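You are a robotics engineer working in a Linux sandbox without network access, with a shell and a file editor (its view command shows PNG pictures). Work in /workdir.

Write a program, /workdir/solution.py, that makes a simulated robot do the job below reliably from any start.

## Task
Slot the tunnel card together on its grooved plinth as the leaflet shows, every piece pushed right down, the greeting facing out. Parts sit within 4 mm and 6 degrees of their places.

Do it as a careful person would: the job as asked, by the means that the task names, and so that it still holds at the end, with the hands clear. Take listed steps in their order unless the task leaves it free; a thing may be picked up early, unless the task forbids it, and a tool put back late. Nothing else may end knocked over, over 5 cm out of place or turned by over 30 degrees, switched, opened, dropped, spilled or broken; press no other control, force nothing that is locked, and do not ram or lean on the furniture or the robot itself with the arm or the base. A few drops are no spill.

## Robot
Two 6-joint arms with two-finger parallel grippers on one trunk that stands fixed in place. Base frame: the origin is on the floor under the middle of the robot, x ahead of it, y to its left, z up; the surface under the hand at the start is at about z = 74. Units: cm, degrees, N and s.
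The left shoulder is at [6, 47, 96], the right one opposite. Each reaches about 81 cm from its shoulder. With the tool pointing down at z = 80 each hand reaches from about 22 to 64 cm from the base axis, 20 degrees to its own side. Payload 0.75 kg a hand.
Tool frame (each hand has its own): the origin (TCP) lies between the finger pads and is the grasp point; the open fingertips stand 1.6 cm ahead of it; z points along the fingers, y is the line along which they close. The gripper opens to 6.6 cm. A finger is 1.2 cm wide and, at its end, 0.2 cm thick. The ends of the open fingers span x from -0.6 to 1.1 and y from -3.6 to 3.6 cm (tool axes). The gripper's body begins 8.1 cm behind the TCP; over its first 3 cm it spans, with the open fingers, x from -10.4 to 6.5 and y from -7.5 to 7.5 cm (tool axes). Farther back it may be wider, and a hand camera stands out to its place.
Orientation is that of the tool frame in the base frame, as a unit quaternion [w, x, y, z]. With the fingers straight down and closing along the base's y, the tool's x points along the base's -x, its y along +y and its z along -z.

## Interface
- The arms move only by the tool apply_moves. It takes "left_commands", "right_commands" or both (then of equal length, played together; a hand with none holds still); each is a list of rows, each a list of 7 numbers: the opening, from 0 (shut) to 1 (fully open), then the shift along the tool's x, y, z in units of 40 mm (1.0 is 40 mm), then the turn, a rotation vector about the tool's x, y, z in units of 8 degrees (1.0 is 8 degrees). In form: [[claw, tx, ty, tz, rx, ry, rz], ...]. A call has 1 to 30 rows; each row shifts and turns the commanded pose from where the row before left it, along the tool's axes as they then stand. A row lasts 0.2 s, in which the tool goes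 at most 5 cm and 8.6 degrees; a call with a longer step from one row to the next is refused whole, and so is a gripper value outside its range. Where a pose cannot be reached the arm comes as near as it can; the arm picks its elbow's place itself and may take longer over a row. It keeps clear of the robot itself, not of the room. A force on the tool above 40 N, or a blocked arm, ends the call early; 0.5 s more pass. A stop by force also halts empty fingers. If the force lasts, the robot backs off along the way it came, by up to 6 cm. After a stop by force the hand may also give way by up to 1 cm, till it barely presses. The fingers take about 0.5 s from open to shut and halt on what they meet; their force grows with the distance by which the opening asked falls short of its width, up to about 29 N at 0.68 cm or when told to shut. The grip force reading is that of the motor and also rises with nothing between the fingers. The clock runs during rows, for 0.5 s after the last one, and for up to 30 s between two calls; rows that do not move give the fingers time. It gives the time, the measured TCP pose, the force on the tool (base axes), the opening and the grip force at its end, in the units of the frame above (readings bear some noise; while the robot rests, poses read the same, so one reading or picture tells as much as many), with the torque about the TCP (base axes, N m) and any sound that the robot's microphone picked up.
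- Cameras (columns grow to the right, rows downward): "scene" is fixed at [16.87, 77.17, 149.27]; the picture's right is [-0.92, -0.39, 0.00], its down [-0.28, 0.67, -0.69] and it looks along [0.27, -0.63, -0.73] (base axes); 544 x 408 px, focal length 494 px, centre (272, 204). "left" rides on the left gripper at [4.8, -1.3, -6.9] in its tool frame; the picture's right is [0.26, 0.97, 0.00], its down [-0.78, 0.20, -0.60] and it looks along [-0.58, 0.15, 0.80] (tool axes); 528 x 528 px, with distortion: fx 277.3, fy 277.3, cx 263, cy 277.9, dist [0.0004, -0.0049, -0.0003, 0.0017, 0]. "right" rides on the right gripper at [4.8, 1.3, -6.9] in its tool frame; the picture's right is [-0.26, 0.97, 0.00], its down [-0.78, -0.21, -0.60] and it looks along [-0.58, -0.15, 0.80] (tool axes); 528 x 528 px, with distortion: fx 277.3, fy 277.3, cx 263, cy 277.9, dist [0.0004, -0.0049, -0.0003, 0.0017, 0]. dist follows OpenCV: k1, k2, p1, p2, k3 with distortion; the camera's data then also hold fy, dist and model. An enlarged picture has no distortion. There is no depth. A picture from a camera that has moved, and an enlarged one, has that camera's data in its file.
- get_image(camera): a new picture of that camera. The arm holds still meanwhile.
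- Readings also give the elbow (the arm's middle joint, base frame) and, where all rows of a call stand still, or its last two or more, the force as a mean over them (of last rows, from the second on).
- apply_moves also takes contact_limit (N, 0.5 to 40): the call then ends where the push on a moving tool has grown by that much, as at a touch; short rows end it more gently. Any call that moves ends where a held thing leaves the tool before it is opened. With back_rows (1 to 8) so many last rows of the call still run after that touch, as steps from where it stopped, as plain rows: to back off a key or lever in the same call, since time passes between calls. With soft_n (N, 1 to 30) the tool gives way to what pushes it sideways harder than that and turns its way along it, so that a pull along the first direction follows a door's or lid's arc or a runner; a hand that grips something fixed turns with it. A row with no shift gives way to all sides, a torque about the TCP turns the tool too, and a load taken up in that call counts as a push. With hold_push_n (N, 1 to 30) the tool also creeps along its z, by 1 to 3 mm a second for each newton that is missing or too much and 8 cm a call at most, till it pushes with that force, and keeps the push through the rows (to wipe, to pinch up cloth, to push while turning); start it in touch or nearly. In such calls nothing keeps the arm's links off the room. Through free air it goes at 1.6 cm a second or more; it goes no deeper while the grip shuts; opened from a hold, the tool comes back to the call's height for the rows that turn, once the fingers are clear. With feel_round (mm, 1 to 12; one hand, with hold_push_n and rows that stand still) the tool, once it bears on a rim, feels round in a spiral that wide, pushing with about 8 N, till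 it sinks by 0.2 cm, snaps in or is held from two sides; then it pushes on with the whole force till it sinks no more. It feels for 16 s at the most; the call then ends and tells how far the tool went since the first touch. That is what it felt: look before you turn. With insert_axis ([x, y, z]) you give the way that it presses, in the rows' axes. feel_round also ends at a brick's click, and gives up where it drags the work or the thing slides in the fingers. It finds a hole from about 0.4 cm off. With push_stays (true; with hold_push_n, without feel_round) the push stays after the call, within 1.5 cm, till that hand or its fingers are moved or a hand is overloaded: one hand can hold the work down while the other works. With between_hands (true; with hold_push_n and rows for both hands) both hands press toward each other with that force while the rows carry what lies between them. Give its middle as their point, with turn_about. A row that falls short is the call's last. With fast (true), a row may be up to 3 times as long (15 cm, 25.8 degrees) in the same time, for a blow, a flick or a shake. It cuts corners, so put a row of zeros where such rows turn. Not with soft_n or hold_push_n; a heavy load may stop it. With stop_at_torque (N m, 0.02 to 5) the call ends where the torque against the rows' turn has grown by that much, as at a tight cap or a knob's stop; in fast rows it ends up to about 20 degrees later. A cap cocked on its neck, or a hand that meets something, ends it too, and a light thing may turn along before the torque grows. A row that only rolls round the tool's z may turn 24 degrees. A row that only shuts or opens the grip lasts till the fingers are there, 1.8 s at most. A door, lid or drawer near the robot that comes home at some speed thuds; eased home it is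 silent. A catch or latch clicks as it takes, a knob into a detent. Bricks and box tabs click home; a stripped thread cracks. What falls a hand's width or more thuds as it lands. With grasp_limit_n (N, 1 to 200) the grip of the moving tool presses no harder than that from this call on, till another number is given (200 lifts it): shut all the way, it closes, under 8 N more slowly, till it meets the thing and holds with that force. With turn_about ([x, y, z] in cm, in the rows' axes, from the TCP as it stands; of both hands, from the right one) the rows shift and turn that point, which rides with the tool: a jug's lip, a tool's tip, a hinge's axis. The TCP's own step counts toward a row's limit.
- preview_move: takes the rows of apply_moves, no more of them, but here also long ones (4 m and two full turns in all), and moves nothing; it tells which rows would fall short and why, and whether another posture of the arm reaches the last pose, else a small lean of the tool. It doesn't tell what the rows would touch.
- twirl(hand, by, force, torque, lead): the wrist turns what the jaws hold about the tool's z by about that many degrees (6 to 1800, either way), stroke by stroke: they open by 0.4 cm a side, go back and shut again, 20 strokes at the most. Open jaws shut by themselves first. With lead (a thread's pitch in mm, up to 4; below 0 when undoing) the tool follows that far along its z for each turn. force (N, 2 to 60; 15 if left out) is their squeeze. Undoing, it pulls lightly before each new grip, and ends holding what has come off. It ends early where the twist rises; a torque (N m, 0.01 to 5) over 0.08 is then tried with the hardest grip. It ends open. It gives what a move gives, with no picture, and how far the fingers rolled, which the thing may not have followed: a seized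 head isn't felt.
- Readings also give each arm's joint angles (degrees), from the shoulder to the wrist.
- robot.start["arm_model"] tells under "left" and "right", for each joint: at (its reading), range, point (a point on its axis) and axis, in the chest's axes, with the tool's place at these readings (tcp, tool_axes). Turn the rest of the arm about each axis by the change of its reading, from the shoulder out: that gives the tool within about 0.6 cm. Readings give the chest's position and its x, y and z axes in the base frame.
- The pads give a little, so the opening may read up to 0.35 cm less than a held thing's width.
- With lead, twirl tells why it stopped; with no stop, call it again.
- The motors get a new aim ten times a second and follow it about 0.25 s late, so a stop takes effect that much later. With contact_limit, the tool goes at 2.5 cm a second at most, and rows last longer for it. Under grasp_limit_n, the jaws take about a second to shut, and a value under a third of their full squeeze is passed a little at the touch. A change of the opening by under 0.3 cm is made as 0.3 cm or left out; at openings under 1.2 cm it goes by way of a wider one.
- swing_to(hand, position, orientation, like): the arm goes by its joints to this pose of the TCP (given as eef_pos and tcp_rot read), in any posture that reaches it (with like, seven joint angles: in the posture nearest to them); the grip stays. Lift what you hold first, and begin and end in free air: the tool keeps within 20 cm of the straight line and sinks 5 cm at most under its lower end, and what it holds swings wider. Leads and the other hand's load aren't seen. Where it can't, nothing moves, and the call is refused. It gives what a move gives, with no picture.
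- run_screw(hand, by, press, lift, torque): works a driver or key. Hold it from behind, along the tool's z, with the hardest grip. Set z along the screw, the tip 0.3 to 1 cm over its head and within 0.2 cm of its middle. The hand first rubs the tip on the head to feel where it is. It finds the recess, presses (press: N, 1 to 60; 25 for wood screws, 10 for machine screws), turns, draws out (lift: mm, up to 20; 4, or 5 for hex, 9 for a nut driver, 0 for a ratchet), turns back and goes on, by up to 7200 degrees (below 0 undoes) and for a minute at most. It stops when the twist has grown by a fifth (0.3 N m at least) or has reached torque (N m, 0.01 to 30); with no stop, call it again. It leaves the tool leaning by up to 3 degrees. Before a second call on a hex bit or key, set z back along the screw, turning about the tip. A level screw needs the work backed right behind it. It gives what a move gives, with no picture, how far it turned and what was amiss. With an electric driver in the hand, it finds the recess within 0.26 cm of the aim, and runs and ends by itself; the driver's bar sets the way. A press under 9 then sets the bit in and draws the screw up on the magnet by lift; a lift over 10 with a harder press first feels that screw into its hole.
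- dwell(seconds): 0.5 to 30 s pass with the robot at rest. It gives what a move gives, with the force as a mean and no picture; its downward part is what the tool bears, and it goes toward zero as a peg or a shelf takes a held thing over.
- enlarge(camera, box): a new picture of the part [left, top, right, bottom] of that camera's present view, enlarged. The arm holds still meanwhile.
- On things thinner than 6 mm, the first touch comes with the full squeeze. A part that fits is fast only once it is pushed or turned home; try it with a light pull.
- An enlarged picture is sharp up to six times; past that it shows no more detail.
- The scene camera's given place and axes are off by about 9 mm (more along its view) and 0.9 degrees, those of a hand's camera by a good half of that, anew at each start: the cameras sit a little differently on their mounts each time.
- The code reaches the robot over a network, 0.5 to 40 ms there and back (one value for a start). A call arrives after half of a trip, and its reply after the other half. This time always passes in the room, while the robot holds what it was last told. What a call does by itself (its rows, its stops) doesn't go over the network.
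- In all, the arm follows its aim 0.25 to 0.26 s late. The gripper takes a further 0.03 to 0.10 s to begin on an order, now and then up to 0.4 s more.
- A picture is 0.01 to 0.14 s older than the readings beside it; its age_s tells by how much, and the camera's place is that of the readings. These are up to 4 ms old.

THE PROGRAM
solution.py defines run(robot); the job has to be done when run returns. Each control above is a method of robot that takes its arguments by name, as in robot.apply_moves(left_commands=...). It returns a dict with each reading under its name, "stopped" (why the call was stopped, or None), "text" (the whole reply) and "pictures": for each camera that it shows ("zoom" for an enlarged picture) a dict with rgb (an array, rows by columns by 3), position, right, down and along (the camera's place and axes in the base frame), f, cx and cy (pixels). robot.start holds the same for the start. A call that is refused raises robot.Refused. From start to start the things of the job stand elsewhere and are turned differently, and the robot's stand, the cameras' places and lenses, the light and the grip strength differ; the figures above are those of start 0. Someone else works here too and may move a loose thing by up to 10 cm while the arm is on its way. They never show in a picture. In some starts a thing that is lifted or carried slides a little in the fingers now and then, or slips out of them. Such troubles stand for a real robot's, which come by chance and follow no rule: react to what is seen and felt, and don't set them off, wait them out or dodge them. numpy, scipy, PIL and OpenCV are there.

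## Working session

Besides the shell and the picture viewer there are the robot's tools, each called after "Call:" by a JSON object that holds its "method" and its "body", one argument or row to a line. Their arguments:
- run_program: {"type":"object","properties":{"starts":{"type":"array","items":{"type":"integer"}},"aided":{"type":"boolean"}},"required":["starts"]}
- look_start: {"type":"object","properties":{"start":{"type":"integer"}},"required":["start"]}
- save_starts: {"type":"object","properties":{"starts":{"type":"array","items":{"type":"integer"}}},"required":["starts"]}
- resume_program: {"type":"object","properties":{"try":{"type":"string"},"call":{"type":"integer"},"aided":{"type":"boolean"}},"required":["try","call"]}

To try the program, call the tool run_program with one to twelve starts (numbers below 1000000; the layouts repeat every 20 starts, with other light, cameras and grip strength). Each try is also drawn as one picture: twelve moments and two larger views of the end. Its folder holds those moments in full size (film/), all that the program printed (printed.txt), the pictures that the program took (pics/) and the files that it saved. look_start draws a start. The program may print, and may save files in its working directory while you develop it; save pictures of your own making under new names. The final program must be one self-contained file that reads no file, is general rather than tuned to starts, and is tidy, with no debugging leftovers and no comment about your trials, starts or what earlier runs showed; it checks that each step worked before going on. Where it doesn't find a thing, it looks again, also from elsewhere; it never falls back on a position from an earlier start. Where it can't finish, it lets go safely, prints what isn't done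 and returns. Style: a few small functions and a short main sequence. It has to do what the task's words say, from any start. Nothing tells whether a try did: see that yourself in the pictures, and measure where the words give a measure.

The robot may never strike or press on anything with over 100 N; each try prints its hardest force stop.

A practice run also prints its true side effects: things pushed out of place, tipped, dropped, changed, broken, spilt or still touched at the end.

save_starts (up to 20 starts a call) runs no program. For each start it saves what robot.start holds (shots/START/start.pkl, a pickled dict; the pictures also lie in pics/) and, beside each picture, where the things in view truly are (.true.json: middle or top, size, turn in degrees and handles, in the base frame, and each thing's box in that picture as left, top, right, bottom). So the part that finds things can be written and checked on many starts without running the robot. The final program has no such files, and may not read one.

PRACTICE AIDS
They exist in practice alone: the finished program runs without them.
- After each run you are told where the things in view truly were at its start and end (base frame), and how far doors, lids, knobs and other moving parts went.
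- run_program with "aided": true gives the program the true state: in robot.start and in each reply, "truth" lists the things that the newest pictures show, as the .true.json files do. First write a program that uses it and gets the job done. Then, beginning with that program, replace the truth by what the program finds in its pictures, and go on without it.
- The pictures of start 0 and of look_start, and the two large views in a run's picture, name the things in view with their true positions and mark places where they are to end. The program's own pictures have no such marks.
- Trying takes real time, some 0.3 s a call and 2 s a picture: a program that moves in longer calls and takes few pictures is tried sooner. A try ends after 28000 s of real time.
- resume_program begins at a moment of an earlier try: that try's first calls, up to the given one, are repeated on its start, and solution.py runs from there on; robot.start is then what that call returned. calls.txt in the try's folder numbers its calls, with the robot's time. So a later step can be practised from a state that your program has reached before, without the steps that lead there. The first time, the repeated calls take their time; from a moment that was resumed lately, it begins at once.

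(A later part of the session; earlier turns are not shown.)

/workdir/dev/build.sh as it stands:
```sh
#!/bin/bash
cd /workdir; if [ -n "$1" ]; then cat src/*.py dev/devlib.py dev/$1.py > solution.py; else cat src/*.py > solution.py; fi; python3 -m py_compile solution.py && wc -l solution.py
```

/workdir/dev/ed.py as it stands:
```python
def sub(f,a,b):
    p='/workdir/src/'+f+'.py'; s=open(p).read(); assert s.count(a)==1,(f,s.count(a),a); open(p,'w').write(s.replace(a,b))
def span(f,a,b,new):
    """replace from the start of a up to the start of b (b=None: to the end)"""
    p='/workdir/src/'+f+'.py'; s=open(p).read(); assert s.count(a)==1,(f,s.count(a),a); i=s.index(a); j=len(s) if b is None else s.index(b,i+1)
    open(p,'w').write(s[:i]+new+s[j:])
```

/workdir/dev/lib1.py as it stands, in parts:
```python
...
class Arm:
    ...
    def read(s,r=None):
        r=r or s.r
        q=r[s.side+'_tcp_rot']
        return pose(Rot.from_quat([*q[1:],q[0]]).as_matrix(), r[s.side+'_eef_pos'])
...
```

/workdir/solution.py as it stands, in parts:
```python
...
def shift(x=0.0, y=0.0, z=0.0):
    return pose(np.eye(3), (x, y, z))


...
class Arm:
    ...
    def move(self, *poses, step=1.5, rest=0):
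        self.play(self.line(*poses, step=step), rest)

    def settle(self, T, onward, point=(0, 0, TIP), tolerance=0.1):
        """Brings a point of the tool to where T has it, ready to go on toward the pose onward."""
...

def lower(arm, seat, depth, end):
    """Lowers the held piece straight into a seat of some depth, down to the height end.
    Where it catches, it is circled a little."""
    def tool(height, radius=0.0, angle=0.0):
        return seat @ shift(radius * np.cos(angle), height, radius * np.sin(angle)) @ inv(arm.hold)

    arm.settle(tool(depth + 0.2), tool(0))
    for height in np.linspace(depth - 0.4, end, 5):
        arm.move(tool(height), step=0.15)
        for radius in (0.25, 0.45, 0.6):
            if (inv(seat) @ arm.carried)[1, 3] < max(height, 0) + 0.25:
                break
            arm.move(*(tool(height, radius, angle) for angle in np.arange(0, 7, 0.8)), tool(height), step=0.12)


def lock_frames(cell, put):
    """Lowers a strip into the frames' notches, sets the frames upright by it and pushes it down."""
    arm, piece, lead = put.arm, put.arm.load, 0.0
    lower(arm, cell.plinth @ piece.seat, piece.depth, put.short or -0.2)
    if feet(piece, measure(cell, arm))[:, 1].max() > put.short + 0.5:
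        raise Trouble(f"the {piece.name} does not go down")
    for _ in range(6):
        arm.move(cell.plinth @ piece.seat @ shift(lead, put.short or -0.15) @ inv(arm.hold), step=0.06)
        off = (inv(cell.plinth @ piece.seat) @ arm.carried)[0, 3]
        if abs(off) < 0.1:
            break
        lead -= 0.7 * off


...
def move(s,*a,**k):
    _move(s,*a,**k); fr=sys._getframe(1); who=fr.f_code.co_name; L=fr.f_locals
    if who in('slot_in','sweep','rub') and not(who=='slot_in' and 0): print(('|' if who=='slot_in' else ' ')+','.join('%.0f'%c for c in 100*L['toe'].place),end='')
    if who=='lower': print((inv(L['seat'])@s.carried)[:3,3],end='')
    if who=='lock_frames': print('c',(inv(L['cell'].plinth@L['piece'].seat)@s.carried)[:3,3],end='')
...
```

```bash
cd /workdir; for d in runs/075*; do echo -n "$d: "; grep -o "== [a-z]* \|CATCH [A-Z]" $d/log.txt | tr -d '\n' | sed 's/CATCH //g; s/== / /g'; echo " pushes $(grep -c ^push $d/log.txt)"; done | cut -c1-200; grep -B6 -A3 "no clear" runs/075_start91/log.txt | cut -c1-300;  grep -A22 "== left strip wait" runs/075_start90/log.txt | cut -c1-700
```

```text
runs/075_start72:  yellow T purple T green T pink T white T left  right  orange T blue T greeting T pushes 6
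runs/075_start83:  yellow T purple T green T pink T white T left  right  orange  orange T blue T greeting T pushes 9
runs/075_start85:  yellow T purple T green T pink T white T left  right  orange  orange T blue T greeting T pushes 8
runs/075_start86:  yellow T purple T green T pink T white T left  right  orange T blue T greeting T pushes 2
runs/075_start87:  yellow T purple T green T pink T white T left  right  orange T blue T greeting T pushes 5
runs/075_start88:  yellow T purple FT green T pink T white T left  right  orange FFT blue T greeting FFT pushes 6
runs/075_start89:  yellow T purple T green FT pink T white T left  right  orange  orange T blue T greeting T pushes 2
runs/075_start90:  yellow T purple T green T pink T white T left  left  left  right  orange T blue T greeting T pushes 6
runs/075_start91:  yellow T purple T green T pink T white T left  right  orange T blue T greeting  greeting  greeting  greeting T pushes 4
runs/075_start92:  yellow T purple T green T pink T white T left  right  orange  orange T blue T greeting T pushes 9
0.64 0.64 0.64 d [ 0.05 -0.01  0.01  0.33  0.18 -0.02] shown 517

== greeting plaque held r+2.7/+58c l-1.0/+5c 0.68 -1 0 517
closed [-0.03  0.09  0.04] 0.09 527

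RAISED route < travel < travel < watch < watch_seat < bring < put_in 529
Setback: no clear way for the right arm.
board [ 46.39  14.11 -89.97] 0.49
CHECKPOINT greet2 540

== left strip waiting l+0.6/-10h 0.45 0 0 343
L 0.66 [ 0.05 -0.03  0.03  0.22 -0.06 -0.47]
L 0.57 [-0.    0.04  0.02  0.31 -0.13  0.01]
closed [-0.01 -0.06  0.01] 0.14 353
P 0.77 [ 0.02  0.03 -0.  ] P 0.55 [ 0.01 -0.02  0.04] 0.61 0.62 0.61 d [ 0.14  0.01 -0.04 -0.54  0.23 -0.46] at [-0.01  7.    0.09 -0.62  0.18 -0.83] 360
P 0.53 [-0.01  0.02 -0.03] 0.56 0.62 0.62 d [-0.05  0.02 -0.01 -0.31  0.16  0.16] at [-0.29  3.1   0.12 -0.48  0.14  0.13] 364
[0.01 1.52 0.  ][-0.04  1.17 -0.03][-0.13  1.13 -0.02][-0.25  1.14  0.  ][-0.17  1.14  0.01][-0.24  1.12 -0.01][-0.43  1.1  -0.02][-0.33  1.11 -0.04][-0.44  1.13 -0.11][-0.39  1.1  -0.12][-0.74  1.09 -0.1 ][-0.63  1.09 -0.14][-0.17  0.62 -0.13][-0.11  0.55 -0.12]P 0.81 [ 0.17  0.27 -0.83] 0.27 0.62 0.61 d [-0.12 -0.03 -0.    0.5   0.01 -7.87] at [-0.25  0.63  0.03  1.2   0.54 -8.52] 390

RAISED lock_frames < put_in < seat < seat < persist < run < <lambda> 390
Setback: the left strip does not go down.
board [ 40.94  18.73 -92.45] 0.57
CHECKPOINT left2 403

== left strip held l+0.6/-18h 0.5 0 0 403
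P 0.78 [ 0.02  0.01 -0.1 ] P 0.75 [-0.01  0.01  0.05] 0.70 0.68 0.68 d [ 0.03 -0.02 -0.    0.29 -0.09  0.62] at [-0.09  6.66 -0.01  0.47 -0.15  0.44] 409
P 0.66 [-0.03 -0.   -0.  ] 0.63 0.62 0.62 d [ 0.01 -0.02 -0.    0.08  0.02 -0.18] at [-0.01  3.   -0.01  0.17 -0.09 -0.3 ] 413
[-0.1   1.42 -0.01][-0.08  1.09  0.05][0.04 0.81 0.07][0.28 0.81 0.12][0.27 0.79 0.16][0.21 0.8  0.17][0.31 0.82 0.02][0.58 0.84 0.08][0.61 0.8  0.14][0.49 0.83 0.2 ][0.48 0.75 0.29]P 0.52 [ 0.09  0.05 -0.24] 0.52 0.52 0.52 d [ 0.01 -0.05 -0.01  0.12  0.36 -1.2 ] at [ 0.39  0.76  0.2  -0.85  0.43 -0.02] 432

RAISED lock_frames < put_in < seat < seat < persist < run < <lambda> 432
Setback: the left strip does not go down.
board [ 40.93  18.71 -92.45] 0.6
CHECKPOINT left3 443
```

```bash
cd /workdir; grep -A16 "== orange" runs/075_start88/log.txt | grep "|\|CATCH" | cut -c1-330; grep -A16 "== greet" runs/075_start88/log.txt | grep "|\|CATCH\|==" | cut -c1-330;  grep -A7 "== purp" runs/075_start88/log.txt | grep "|\|CATCH" | cut -c1-400;grep -A7 "== green" runs/075_start89/log.txt | grep "|\|CATCH" | cut -c1-400; for s in 72 83 85 86; do grep -A8 "== orange\|== greet" runs/075_start$s/log.txt | grep "^ .*|" | cut -c1-260; done
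```

```text
 19,3,-41 15,5,-35 17,-3,-29 7,-3,-11 10,-12,-6 31,-0,0 7,-3,18 14,-3,22 19,-3,27 20,-5,41 22,-6,49 12,-7,61CATCH False
 18,7,-52 19,7,-50 29,6,-49 23,4,-44 24,5,-36 20,-0,-19 17,-1,-11 19,-5,-7 9,-9,2 13,-10,16 13,-13,30 6,-15,50 18,-20,44 10,-25,62|12,-29,58|4,-33,57|4,-32,43|5,-31,29|6,-28,23P 0.13 [-0.31  0.32  1.8 ] 0.29 0.49 0.65 d [-0.06  0.08  0.04 -3.6  -0.75  8.9 ] at [-0.74  1.25  0.67 -2.79 -3.01 10.23] 554
CATCH False
 7,-3,-38 9,-3,-17 12,-3,-22 9,-22,-1|21,-42,-11|-3,-40,8|-4,-49,4|-13,-48,5|-17,-60,4P 0.75 [-0.16 -0.09 -0.28] 0.67 0.67 0.67 d [0.04 0.01 0.03 0.22 0.02 0.05] at [ 0.02  0.68 -0.06  0.57  0.14  0.08] 573
|-17,-126,-13CATCH True
== greeting plaque waiting r-1.0/+5h 1.1 1 0 618
 -32,2,-15 -22,1,-11 -25,-0,5 -28,-1,17 -9,1,28 -18,-1,35 -14,-1,39 -3,0,49 -15,-2,63CATCH False
 -45,3,-31 -30,2,-15 -17,0,-4 -11,-19,-3|-11,-28,-2|0,0,-5|1,0,-10|-2,0,-9|0,7,-6P 0.71 [ 0.07 -0.01  0.23] 0.75 0.78 0.79 d [ 0.15 -0.05  0.03 -0.22 -0.17  1.42] at [ 0.08  1.27 -0.01  0.12 -0.47  0.95] 679
CATCH False
 -39,9,-23 -35,8,-25 -20,5,-9 -33,8,-13 -11,-32,6|-10,-37,3|9,-35,-1|7,-65,1|13,-67,3|15,-78,2P 0.61 [ 0.09 -0.02  0.53] 0.80 0.80 0.80 d [ 0.02 -0.04  0.01  0.04  0.09  1.43] at [ 0.05  0.37  0.02 -0.05 -0.39  1.19] 702
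|9,-109,-3CATCH True
 24,5,-28 28,5,-23 27,-1,-7 28,-2,-0 30,-2,4 30,-0,9 29,-1,13 29,-1,16 30,-5,33 30,-5,40 29,-7,54 26,-6,53 26,-7,66 27,-7,66 26,-9,79 23,-10,91 27,-13,103 25,-13,104 28,-9,108 27,-9,119 28,-9,128CATCH False
 23,9,-32 23,6,-20 24,5,-13 24,5,-10 21,3,-4 24,8,-6 26,8,-4 23,5,13 24,7,8 23,5,14 23,4,25 22,4,31 23,4,35 24,5,39 23,4,42 20,4,46 24,7,61 27,7,64 24,5,87 21,7,76 22,8,80 22,8,90 22,8,92 23,8,105 23,8,115 24,9,130CATCH False
 12,4,-42 4,4,-34 22,2,-24 13,2,-21 15,-33,9|15,-38,10|-7,-37,11|-7,-64,1|-13,-63,4|-14,-70,2P 0.75 [-0.14 -0.03 -0.45] 0.62 0.65 0.64 d [ 0.03  0.01 -0.   -0.29  0.06 -0.1 ] at [0.06 0.57 0.   0.29 0.12 0.04] 483
 -20,-2,-23 -4,-42,-7|-1,-46,-10|7,-50,-8|2,-61,-10|9,-68,-8|6,-61,-8P 0.54 [-0.01  0.    0.04] 0.83 0.84 0.84 d [-0.01  0.    0.    0.5  -0.34 -0.  ] at [-0.01  0.79 -0.03  0.66 -0.41  0.06] 578
 15,2,-43 22,9,-30 16,7,-26 4,-9,-5 29,-4,-4 13,-19,2|-1,-39,13|-6,-44,6|-5,-50,2|-10,-53,-2|-10,-55,-0P 0.77 [ 0.01 -0.04  0.09] 0.66 0.67 0.66 d [ 0.03  0.04  0.01 -0.18 -0.18  0.52] at [-0.05  0.7  -0.03  0.62 -0.32  0.71] 505
 -33,-1,-31 -22,-3,-18 -20,-19,-0|-3,-35,-5|7,-54,-8|9,-55,-7|7,-45,-7|16,-44,-10P 0.6 [0.07 0.03 0.33] 0.98 0.98 0.98 d [ 0.    0.   -0.02  0.29  0.14 -0.13] at [ 0.04  0.77 -0.03  0.4   0.27  0.41] 588
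 9,5,-33 26,4,-40 14,3,-24 17,4,-12 7,-27,1|6,-29,4|-12,-69,10|-13,-82,10|-19,-100,10|-8,-111,9P 0.73 [-0.1  -0.11 -0.06] 0.61 0.64 0.61 d [-0.06 -0.04  0.02 -0.35  0.01 -0.14] at [ 0.04  0.14 -0.02 -0.27 -0.61 -0.2 ] 507
 -33,3,-35 -19,1,-27 -15,1,-22 -17,1,-20 -13,1,-14 -17,-0,-13 -15,-1,-2 -6,-44,16|1,-63,16|8,-70,22|10,-86,23|17,-93,19|16,-103,17P 0.56 [ 0.04 -0.1   0.02] 0.87 0.87 0.87 d [-0.01 -0.    0.01 -0.17 -0.06  0.13] at [-0.03  0.22  0.03 -0.27 -0.2   0.5 ] 596
 25,5,-39 13,4,-23 10,-22,-3|12,-30,-3|5,-39,-2|-1,-44,-2|-4,-56,0|-11,-61,-0P 0.78 [-0.04 -0.02 -0.18] 0.59 0.59 0.59 d [ 0.   -0.   -0.    0.06  0.16 -0.54] at [-0.05  0.58  0.05  0.28  0.02 -0.38] 473
 -29,-5,-32 -24,-2,-26 -29,-5,-19 -19,-5,-16 -10,-5,0 -16,-4,7 2,-50,17|4,-51,17|14,-52,17|9,-74,15|13,-66,12|12,-72,13P 0.55 [ 0.09 -0.03  0.34] 0.66 0.71 0.72 d [ 0.04 -0.02  0.03 -0.16 -0.24  0.98] at [-0.06  0.52 -0.01 -0.57 -0.4   1.28] 558
```

```bash
cd /workdir; python3 - <<'E'
exec(open('/workdir/dev/ed.py').read())
span('k_insert','def lower','def lock_frames','''def lower(arm, seat, depth, end):
    """Lowers the held piece straight into a seat of some depth, down to the height end.
    Where it catches, it is circled a little and kept from being pushed aside."""
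    def tool(height, radius=0.0, angle=0.0):
        return seat @ shift(*lead) @ shift(radius * np.cos(angle), height, radius * np.sin(angle)) @ inv(arm.hold)

    lead = np.zeros(3)
    arm.settle(tool(depth + 0.2), tool(0))
    for height in np.linspace(depth - 0.4, end, 5):
        arm.move(tool(height), step=0.15)
        for radius in (0.25, 0.45, 0.6):
            place = (inv(seat) @ arm.carried)[:3, 3]
            if place[1] < max(height, 0) + 0.25:
                break
            lead = np.clip(lead - place * (0.6, 0, 0.4), -0.8, 0.8)
            arm.move(*(tool(height, radius, angle) for angle in np.arange(0, 7, 0.8)), tool(height), step=0.12)


''')
E
dev/build.sh; cp solution.py dev/final_1300.py
```

```text
1634 solution.py
```

Call:
{"method": "run_program", "body": {
  "starts": [93,94,95,96,97,98,99,100,101,102]
}}

```text
start 93: the program ran to its end; ended at 1248 s after 626 calls; force stops 0; side effects: none; picture: runs/076_start93/film.png
truly, at the start (base frame, cm): grooved plinth middle [45.7, 2.8, 76.3], turned 161.0 degrees; yellow back panel middle [58.0, 35.3, 80.7], turned -90.0 degrees; purple frame middle [48.2, -28.3, 80.7], turned -90.0 degrees; green frame middle [38.7, 35.3, 80.7], turned -90.0 degrees; pink frame middle [57.7, -28.3, 80.7], turned -90.0 degrees; white frame middle [48.2, 35.3, 80.7], turned -90.0 degrees; slotted strip middle [53.0, 20.3, 76.8], turned -90.0 degrees; slotted strip middle [43.5, 20.3, 76.8], turned -90.0 degrees; orange card butterfly middle [39.0, -25.5, 78.1], turned -90.0 degrees; blue card butterfly middle [39.0, -13.5, 78.1], turned -90.0 degrees; greeting plaque middle [51.0, -13.3, 76.9], turned -90.0 degrees; grey project board middle [48.0, 3.5, 75.1], turned -90.0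 degrees
truly, at the end (base frame, cm): grooved plinth middle [41.6, 0.3, 76.3], turned -94.0 degrees; yellow back panel middle [47.4, -0.1, 81.9], turned -94.0 degrees; purple frame middle [45.4, 0.0, 81.9], turned -94.0 degrees; green frame middle [43.4, 0.2, 81.9], turned -94.0 degrees; pink frame middle [41.4, 0.3, 81.9], turned -94.0 degrees; white frame middle [39.4, 0.4, 81.9], turned -94.0 degrees; slotted strip middle [43.7, 5.3, 87.3], turned 176.0 degrees; slotted strip middle [43.0, -5.0, 87.3], turned -4.0 degrees; orange card butterfly middle [37.8, 5.9, 79.3], turned -94.0 degrees; blue card butterfly middle [37.0, -4.7, 79.3], turned -94.0 degrees; greeting plaque middle [35.4, 0.7, 78.1], turned -94.0 degrees

start 94: the program ran to its end; ended at 1341 s after 672 calls; force stops 0; side effects: none; picture: runs/076_start94/film.png
truly, at the start (base frame, cm): grooved plinth middle [38.0, -1.0, 76.3], turned -90.0 degrees; yellow back panel middle [47.1, 30.7, 80.7], turned -90.0 degrees; purple frame middle [37.2, -32.8, 80.7], turned -90.0 degrees; green frame middle [27.8, 30.8, 80.7], turned -90.0 degrees; pink frame middle [46.6, -32.9, 80.7], turned -90.0 degrees; white frame middle [37.3, 30.8, 80.7], turned -90.0 degrees; slotted strip middle [42.1, 15.7, 76.8], turned -90.0 degrees; slotted strip middle [32.6, 15.8, 76.8], turned -90.0 degrees; orange card butterfly middle [27.9, -30.0, 78.1], turned -90.0 degrees; blue card butterfly middle [28.0, -18.0, 78.1], turned -90.0 degrees; greeting plaque middle [40.0, -17.9, 76.9], turned -90.0 degrees; grey project board middle [37.0, -1.0, 75.1], turned -90.0 degrees; tunnel card leaflet middle [67.1, -4.8, 87.3], turned -98.0 degrees
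truly, at the end (base frame, cm): grooved plinth middle [33.0, -0.1, 76.3], turned -95.0 degrees; yellow back panel middle [38.7, -0.7, 81.9], turned -95.0 degrees; purple frame middle [36.7, -0.5, 81.9], turned -95.0 degrees; green frame middle [34.7, -0.4, 81.9], turned -95.0 degrees; pink frame middle [32.7, -0.2, 81.9], turned -95.0 degrees; white frame middle [30.7, 0.0, 81.9], turned -95.0 degrees; slotted strip middle [35.2, 4.8, 87.3], turned -5.0 degrees; slotted strip middle [34.2, -5.6, 87.3], turned -5.0 degrees; orange card butterfly middle [29.3, 5.5, 79.3], turned -95.0 degrees; blue card butterfly middle [28.3, -5.1, 79.3], turned -95.0 degrees; greeting plaque middle [26.8, 0.3, 78.1], turned -95.0 degrees
Setback: the left strip does not go down.

start 95: the program ran to its end; ended at 1258 s after 611 calls; force stops 0; side effects: none; picture: runs/076_start95/film.png
truly, at the start (base frame, cm): grooved plinth middle [38.4, 13.3, 76.3], turned 160.0 degrees; yellow back panel middle [53.0, 45.3, 80.7], turned -90.0 degrees; purple frame middle [43.2, -18.3, 80.7], turned -90.0 degrees; green frame middle [33.7, 45.3, 80.7], turned -90.0 degrees; pink frame middle [52.7, -18.3, 80.7], turned -90.0 degrees; white frame middle [43.2, 45.3, 80.7], turned -90.0 degrees; slotted strip middle [48.0, 30.3, 76.8], turned -90.0 degrees; slotted strip middle [38.5, 30.3, 76.8], turned -90.0 degrees; orange card butterfly middle [34.0, -15.5, 78.1], turned -90.0 degrees; blue card butterfly middle [34.0, -3.5, 78.1], turned -90.0 degrees; greeting plaque middle [46.0, -3.3, 76.9], turned -90.0 degrees; grey project board middle [43.0, 13.5, 75.1], turned -90.0 degrees
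truly, at the end (base frame, cm): grooved plinth middle [37.2, 10.9, 76.3], turned -91.0 degrees; yellow back panel middle [43.0, 10.8, 81.9], turned -91.0 degrees; purple frame middle [41.0, 10.9, 81.9], turned -91.0 degrees; green frame middle [39.0, 10.9, 81.9], turned -91.0 degrees; pink frame middle [37.0, 10.9, 81.9], turned -91.0 degrees; white frame middle [35.0, 11.0, 81.9], turned -91.0 degrees; slotted strip middle [38.9, 5.7, 87.3], turned -1.0 degrees; slotted strip middle [39.0, 16.1, 87.3], turned -1.0 degrees; orange card butterfly middle [32.9, 16.3, 79.3], turned -91.0 degrees; blue card butterfly middle [32.9, 5.7, 79.3], turned -89.0 degrees; greeting plaque middle [31.0, 11.0, 78.1], turned -91.0 degrees; grey project board middle [42.7, 13.5, 75.1], turned -90.0 degrees

start 96: the program ran to its end; ended at 1369 s after 678 calls; force stops 0; side effects: none; picture: runs/076_start96/film.png
truly, at the start (base frame, cm): grooved plinth middle [41.1, -0.1, 76.3], turned -80.0 degrees; yellow back panel middle [53.0, 30.3, 80.7], turned -90.0 degrees; purple frame middle [43.2, -33.3, 80.7], turned -90.0 degrees; green frame middle [33.7, 30.3, 80.7], turned -90.0 degrees; pink frame middle [52.7, -33.3, 80.7], turned -90.0 degrees; white frame middle [43.2, 30.3, 80.7], turned -90.0 degrees; slotted strip middle [48.0, 15.3, 76.8], turned -90.0 degrees; slotted strip middle [38.5, 15.3, 76.8], turned -90.0 degrees; orange card butterfly middle [34.0, -30.5, 78.1], turned -90.0 degrees; blue card butterfly middle [34.0, -18.5, 78.1], turned -90.0 degrees; greeting plaque middle [46.0, -18.3, 76.9], turned -90.0 degrees; grey project board middle [43.0, -1.5, 75.1], turned -90.0 degrees; tunnel card leaflet middle [69.6, -5.7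, 87.3], turned -90.0 degrees
truly, at the end (base frame, cm): grooved plinth middle [37.5, 0.0, 76.3], turned -93.0 degrees; yellow back panel middle [43.3, -0.2, 81.9], turned -93.0 degrees; purple frame middle [41.3, -0.1, 81.9], turned -93.0 degrees; green frame middle [39.3, 0.0, 81.9], turned -93.0 degrees; pink frame middle [37.3, 0.1, 81.9], turned -93.0 degrees; white frame middle [35.3, 0.2, 81.9], turned -93.0 degrees; slotted strip middle [39.0, -5.2, 87.3], turned -3.0 degrees; slotted strip middle [39.6, 5.1, 87.3], turned 177.0 degrees; orange card butterfly middle [33.7, 5.6, 79.3], turned -93.0 degrees; blue card butterfly middle [33.0, -4.9, 79.3], turned -93.0 degrees; greeting plaque middle [31.3, 0.4, 78.1], turned -93.0 degrees
Setback: the views of the plinth disagree.
Setback: the fingers missed the green frame.

start 97: the program ran to its end; ended at 1429 s after 706 calls; force stops 0; side effects: none; picture: runs/076_start97/film.png
truly, at the start (base frame, cm): grooved plinth middle [43.9, 3.4, 76.3], turned 43.0 degrees; yellow back panel middle [52.5, 35.3, 80.7], turned -92.0 degrees; purple frame middle [40.3, -27.9, 80.7], turned -92.0 degrees; green frame middle [33.2, 36.0, 80.7], turned -92.0 degrees; pink frame middle [49.8, -28.2, 80.7], turned -92.0 degrees; white frame middle [42.7, 35.7, 80.7], turned -92.0 degrees; slotted strip middle [46.9, 20.5, 76.8], turned -92.0 degrees; slotted strip middle [37.4, 20.8, 76.8], turned -92.0 degrees; orange card butterfly middle [31.2, -24.7, 78.1], turned -92.0 degrees; blue card butterfly middle [31.7, -12.7, 78.1], turned -92.0 degrees; greeting plaque middle [43.7, -13.0, 76.9], turned -92.0 degrees; grey project board middle [41.3, 3.9, 75.1], turned -92.0 degrees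; tunnel card leaflet middle [71.4, 0.7, 87.3], turned -89.0 degrees
truly, at the end (base frame, cm): grooved plinth middle [33.4, 1.2, 76.3], turned -96.0 degrees; yellow back panel middle [39.2, 0.7, 81.9], turned -96.0 degrees; purple frame middle [37.2, 0.9, 81.9], turned -96.0 degrees; green frame middle [35.3, 1.1, 81.9], turned -96.0 degrees; pink frame middle [33.3, 1.3, 81.9], turned -96.0 degrees; white frame middle [31.3, 1.5, 81.9], turned -96.0 degrees; slotted strip middle [34.7, -4.1, 87.3], turned 174.0 degrees; slotted strip middle [35.8, 6.2, 87.3], turned -6.0 degrees; orange card butterfly middle [29.8, 7.0, 79.3], turned -96.0 degrees; blue card butterfly middle [28.7, -3.6, 79.3], turned -96.0 degrees; greeting plaque middle [27.3, 1.9, 78.1], turned -96.0 degrees
Setback: the right strip does not go down.

start 98: the program ran to its end; ended at 1317 s after 641 calls; force stops 0; side effects: none; picture: runs/076_start98/film.png
truly, at the start (base frame, cm): grooved plinth middle [40.7, 8.7, 76.3], turned 77.0 degrees; yellow back panel middle [55.7, 41.4, 80.7], turned -89.0 degrees; purple frame middle [46.8, -22.3, 80.7], turned -89.0 degrees; green frame middle [36.4, 41.2, 80.7], turned -89.0 degrees; pink frame middle [56.3, -22.1, 80.7], turned -89.0 degrees; white frame middle [45.9, 41.3, 80.7], turned -89.0 degrees; slotted strip middle [50.9, 26.4, 76.8], turned -89.0 degrees; slotted strip middle [41.4, 26.2, 76.8], turned -89.0 degrees; orange card butterfly middle [37.6, -19.6, 78.1], turned -89.0 degrees; blue card butterfly middle [37.4, -7.6, 78.1], turned -89.0 degrees; greeting plaque middle [49.4, -7.2, 76.9], turned -89.0 degrees; grey project board middle [46.1, 9.5, 75.1], turned -89.0 degrees
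truly, at the end (base frame, cm): grooved plinth middle [40.0, 6.9, 76.3], turned -90.0 degrees; yellow back panel middle [45.8, 6.8, 81.9], turned -90.0 degrees; purple frame middle [43.8, 6.8, 81.9], turned -90.0 degrees; green frame middle [41.8, 6.8, 81.9], turned -90.0 degrees; pink frame middle [39.8, 6.8, 81.9], turned -90.0 degrees; white frame middle [37.8, 6.8, 81.9], turned -90.0 degrees; slotted strip middle [41.8, 12.0, 87.3], turned 0.0 degrees; slotted strip middle [41.8, 1.6, 87.3], turned 180.0 degrees; orange card butterfly middle [35.9, 12.2, 79.3], turned -91.0 degrees; blue card butterfly middle [35.8, 1.6, 79.3], turned -89.0 degrees; greeting plaque middle [33.9, 6.9, 78.1], turned -90.0 degrees

start 99: the program ran to its end; ended at 1203 s after 592 calls; force stops 0; side effects: none; picture: runs/076_start99/film.png
truly, at the start (base frame, cm): grooved plinth middle [38.7, 13.5, 76.3], turned 30.0 degrees; yellow back panel middle [52.3, 45.4, 80.7], turned -91.0 degrees; purple frame middle [41.8, -18.0, 80.7], turned -91.0 degrees; green frame middle [33.0, 45.7, 80.7], turned -91.0 degrees; pink frame middle [51.2, -18.1, 80.7], turned -91.0 degrees; white frame middle [42.5, 45.6, 80.7], turned -91.0 degrees; slotted strip middle [47.1, 30.5, 76.8], turned -91.0 degrees; slotted strip middle [37.6, 30.6, 76.8], turned -91.0 degrees; orange card butterfly middle [32.6, -15.1, 78.1], turned -91.0 degrees; blue card butterfly middle [32.7, -3.1, 78.1], turned -91.0 degrees; greeting plaque middle [44.7, -3.1, 76.9], turned -91.0 degrees; grey project board middle [41.9, 13.8, 75.1], turned -91.0 degrees; tunnel card leaflet middle [71.3, 13.1, 87.3], turned -81.0 degrees
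truly, at the end (base frame, cm): grooved plinth middle [36.6, 10.8, 76.3], turned -92.0 degrees; yellow back panel middle [42.4, 10.6, 81.9], turned -92.0 degrees; purple frame middle [40.4, 10.7, 81.9], turned -92.0 degrees; green frame middle [38.4, 10.7, 81.9], turned -92.0 degrees; pink frame middle [36.4, 10.8, 81.9], turned -92.0 degrees; white frame middle [34.4, 10.9, 81.9], turned -92.0 degrees; slotted strip middle [38.2, 5.6, 87.3], turned -2.0 degrees; slotted strip middle [38.6, 15.9, 87.3], turned -2.0 degrees; orange card butterfly middle [32.7, 16.2, 79.3], turned -92.0 degrees; blue card butterfly middle [32.2, 5.7, 79.3], turned -92.0 degrees; greeting plaque middle [30.4, 11.0, 78.1], turned -92.0 degrees; grey project board middle [41.8, 13.8, 75.1], turned -91.0 degrees

start 100: the program ran to its end; ended at 1319 s after 638 calls; force stops 0; side effects: none; picture: runs/076_start100/film.png
truly, at the start (base frame, cm): grooved plinth middle [43.7, 11.2, 76.3], turned 87.0 degrees; yellow back panel middle [50.7, 45.1, 80.7], turned -90.0 degrees; purple frame middle [41.3, -18.6, 80.7], turned -90.0 degrees; green frame middle [31.4, 44.9, 80.7], turned -90.0 degrees; pink frame middle [50.8, -18.5, 80.7], turned -90.0 degrees; white frame middle [40.9, 45.0, 80.7], turned -90.0 degrees; slotted strip middle [45.8, 30.0, 76.8], turned -90.0 degrees; slotted strip middle [36.3, 30.0, 76.8], turned -90.0 degrees; orange card butterfly middle [32.0, -15.8, 78.1], turned -90.0 degrees; blue card butterfly middle [32.0, -3.8, 78.1], turned -90.0 degrees; greeting plaque middle [44.0, -3.6, 76.9], turned -90.0 degrees; grey project board middle [40.9, 13.2, 75.1], turned -90.0 degrees
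truly, at the end (base frame, cm): grooved plinth middle [35.3, 11.4, 76.3], turned -94.0 degrees; yellow back panel middle [41.1, 11.0, 81.9], turned -94.0 degrees; purple frame middle [39.1, 11.1, 81.9], turned -94.0 degrees; green frame middle [37.1, 11.3, 81.9], turned -94.0 degrees; pink frame middle [35.1, 11.4, 81.9], turned -94.0 degrees; white frame middle [33.1, 11.6, 81.9], turned -94.0 degrees; slotted strip middle [37.5, 16.4, 87.3], turned -4.0 degrees; slotted strip middle [36.7, 6.1, 87.3], turned -5.0 degrees; orange card butterfly middle [31.4, 17.0, 79.3], turned -94.0 degrees; blue card butterfly middle [30.7, 6.5, 79.3], turned -94.0 degrees; greeting plaque middle [29.1, 11.9, 78.1], turned -94.0 degrees; grey project board middle [40.8, 13.2, 75.1], turned -90.0 degrees

start 101: the program ran to its end; ended at 1223 s after 623 calls; force stops 0; side effects: none; picture: runs/076_start101/film.png
truly, at the start (base frame, cm): grooved plinth middle [37.3, 6.7, 76.3], turned 90.0 degrees; yellow back panel middle [50.9, 40.5, 80.7], turned -91.0 degrees; purple frame middle [39.6, -22.8, 80.7], turned -91.0 degrees; green frame middle [31.6, 41.0, 80.7], turned -91.0 degrees; pink frame middle [49.1, -23.0, 80.7], turned -91.0 degrees; white frame middle [41.1, 40.8, 80.7], turned -91.0 degrees; slotted strip middle [45.5, 25.7, 76.8], turned -91.0 degrees; slotted strip middle [36.0, 25.9, 76.8], turned -91.0 degrees; orange card butterfly middle [30.5, -19.8, 78.1], turned -91.0 degrees; blue card butterfly middle [30.7, -7.8, 78.1], turned -91.0 degrees; greeting plaque middle [42.7, -7.9, 76.9], turned -91.0 degrees; grey project board middle [40.1, 9.0, 75.1], turned -91.0 degrees; tunnel card leaflet middle [70.9, 7.5, 87.3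], turned -87.0 degrees
truly, at the end (base frame, cm): grooved plinth middle [32.5, 5.1, 76.3], turned -93.0 degrees; yellow back panel middle [38.4, 4.8, 81.9], turned -93.0 degrees; purple frame middle [36.4, 5.0, 81.9], turned -93.0 degrees; green frame middle [34.4, 5.1, 81.9], turned -93.0 degrees; pink frame middle [32.4, 5.2, 81.9], turned -93.0 degrees; white frame middle [30.4, 5.3, 81.9], turned -93.0 degrees; slotted strip middle [34.8, 10.2, 87.3], turned 177.0 degrees; slotted strip middle [34.2, -0.1, 87.3], turned -3.0 degrees; orange card butterfly middle [28.5, 10.7, 79.3], turned -93.0 degrees; blue card butterfly middle [28.0, 0.1, 79.3], turned -93.0 degrees; greeting plaque middle [26.3, 5.4, 78.1], turned -93.0 degrees

start 102: the program ran to its end; ended at 1051 s after 549 calls; force stops 0; side effects: none; picture: runs/076_start102/film.png
truly, at the start (base frame, cm): grooved plinth middle [41.8, 6.6, 76.3], turned -83.0 degrees; yellow back panel middle [46.5, 40.1, 80.7], turned -90.0 degrees; purple frame middle [37.3, -23.6, 80.7], turned -90.0 degrees; green frame middle [27.2, 39.9, 80.7], turned -90.0 degrees; pink frame middle [46.8, -23.5, 80.7], turned -90.0 degrees; white frame middle [36.7, 40.0, 80.7], turned -90.0 degrees; slotted strip middle [41.6, 25.0, 76.8], turned -90.0 degrees; slotted strip middle [32.1, 24.9, 76.8], turned -90.0 degrees; orange card butterfly middle [28.0, -20.9, 78.1], turned -90.0 degrees; blue card butterfly middle [27.9, -8.9, 78.1], turned -90.0 degrees; greeting plaque middle [39.9, -8.6, 76.9], turned -90.0 degrees; grey project board middle [36.8, 8.2, 75.1], turned -90.0 degrees; tunnel card leaflet middle [64.9, -1.5, 87.3], turned -84.0 degrees
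truly, at the end (base frame, cm): grooved plinth middle [33.8, 5.0, 76.3], turned -93.0 degrees; yellow back panel middle [39.6, 4.6, 81.9], turned -93.0 degrees; purple frame middle [37.6, 4.8, 81.9], turned -93.0 degrees; green frame middle [35.6, 4.9, 81.9], turned -93.0 degrees; pink frame middle [33.6, 5.0, 81.9], turned -93.0 degrees; white frame middle [31.6, 5.1, 81.9], turned -93.0 degrees; slotted strip middle [35.9, 10.0, 87.3], turned -3.0 degrees; slotted strip middle [35.3, -0.3, 87.3], turned 177.0 degrees; orange card butterfly middle [29.8, 10.6, 79.3], turned -93.0 degrees; blue card butterfly middle [29.3, 0.0, 79.3], turned -93.0 degrees; greeting plaque middle [27.6, 5.3, 78.1], turned -93.0 degrees
```

```bash
cd /workdir && cmp solution.py dev/final_1300.py && wc -l solution.py && ls runs | tail -15 && ls runs/076_start93
```

```text
1634 solution.py
075_start88
075_start89
075_start90
075_start91
075_start92
076_start100
076_start101
076_start102
076_start93
076_start94
076_start95
076_start96
076_start97
076_start98
076_start99
calls.txt
film
film.png
pics
printed.txt
solution.py
```

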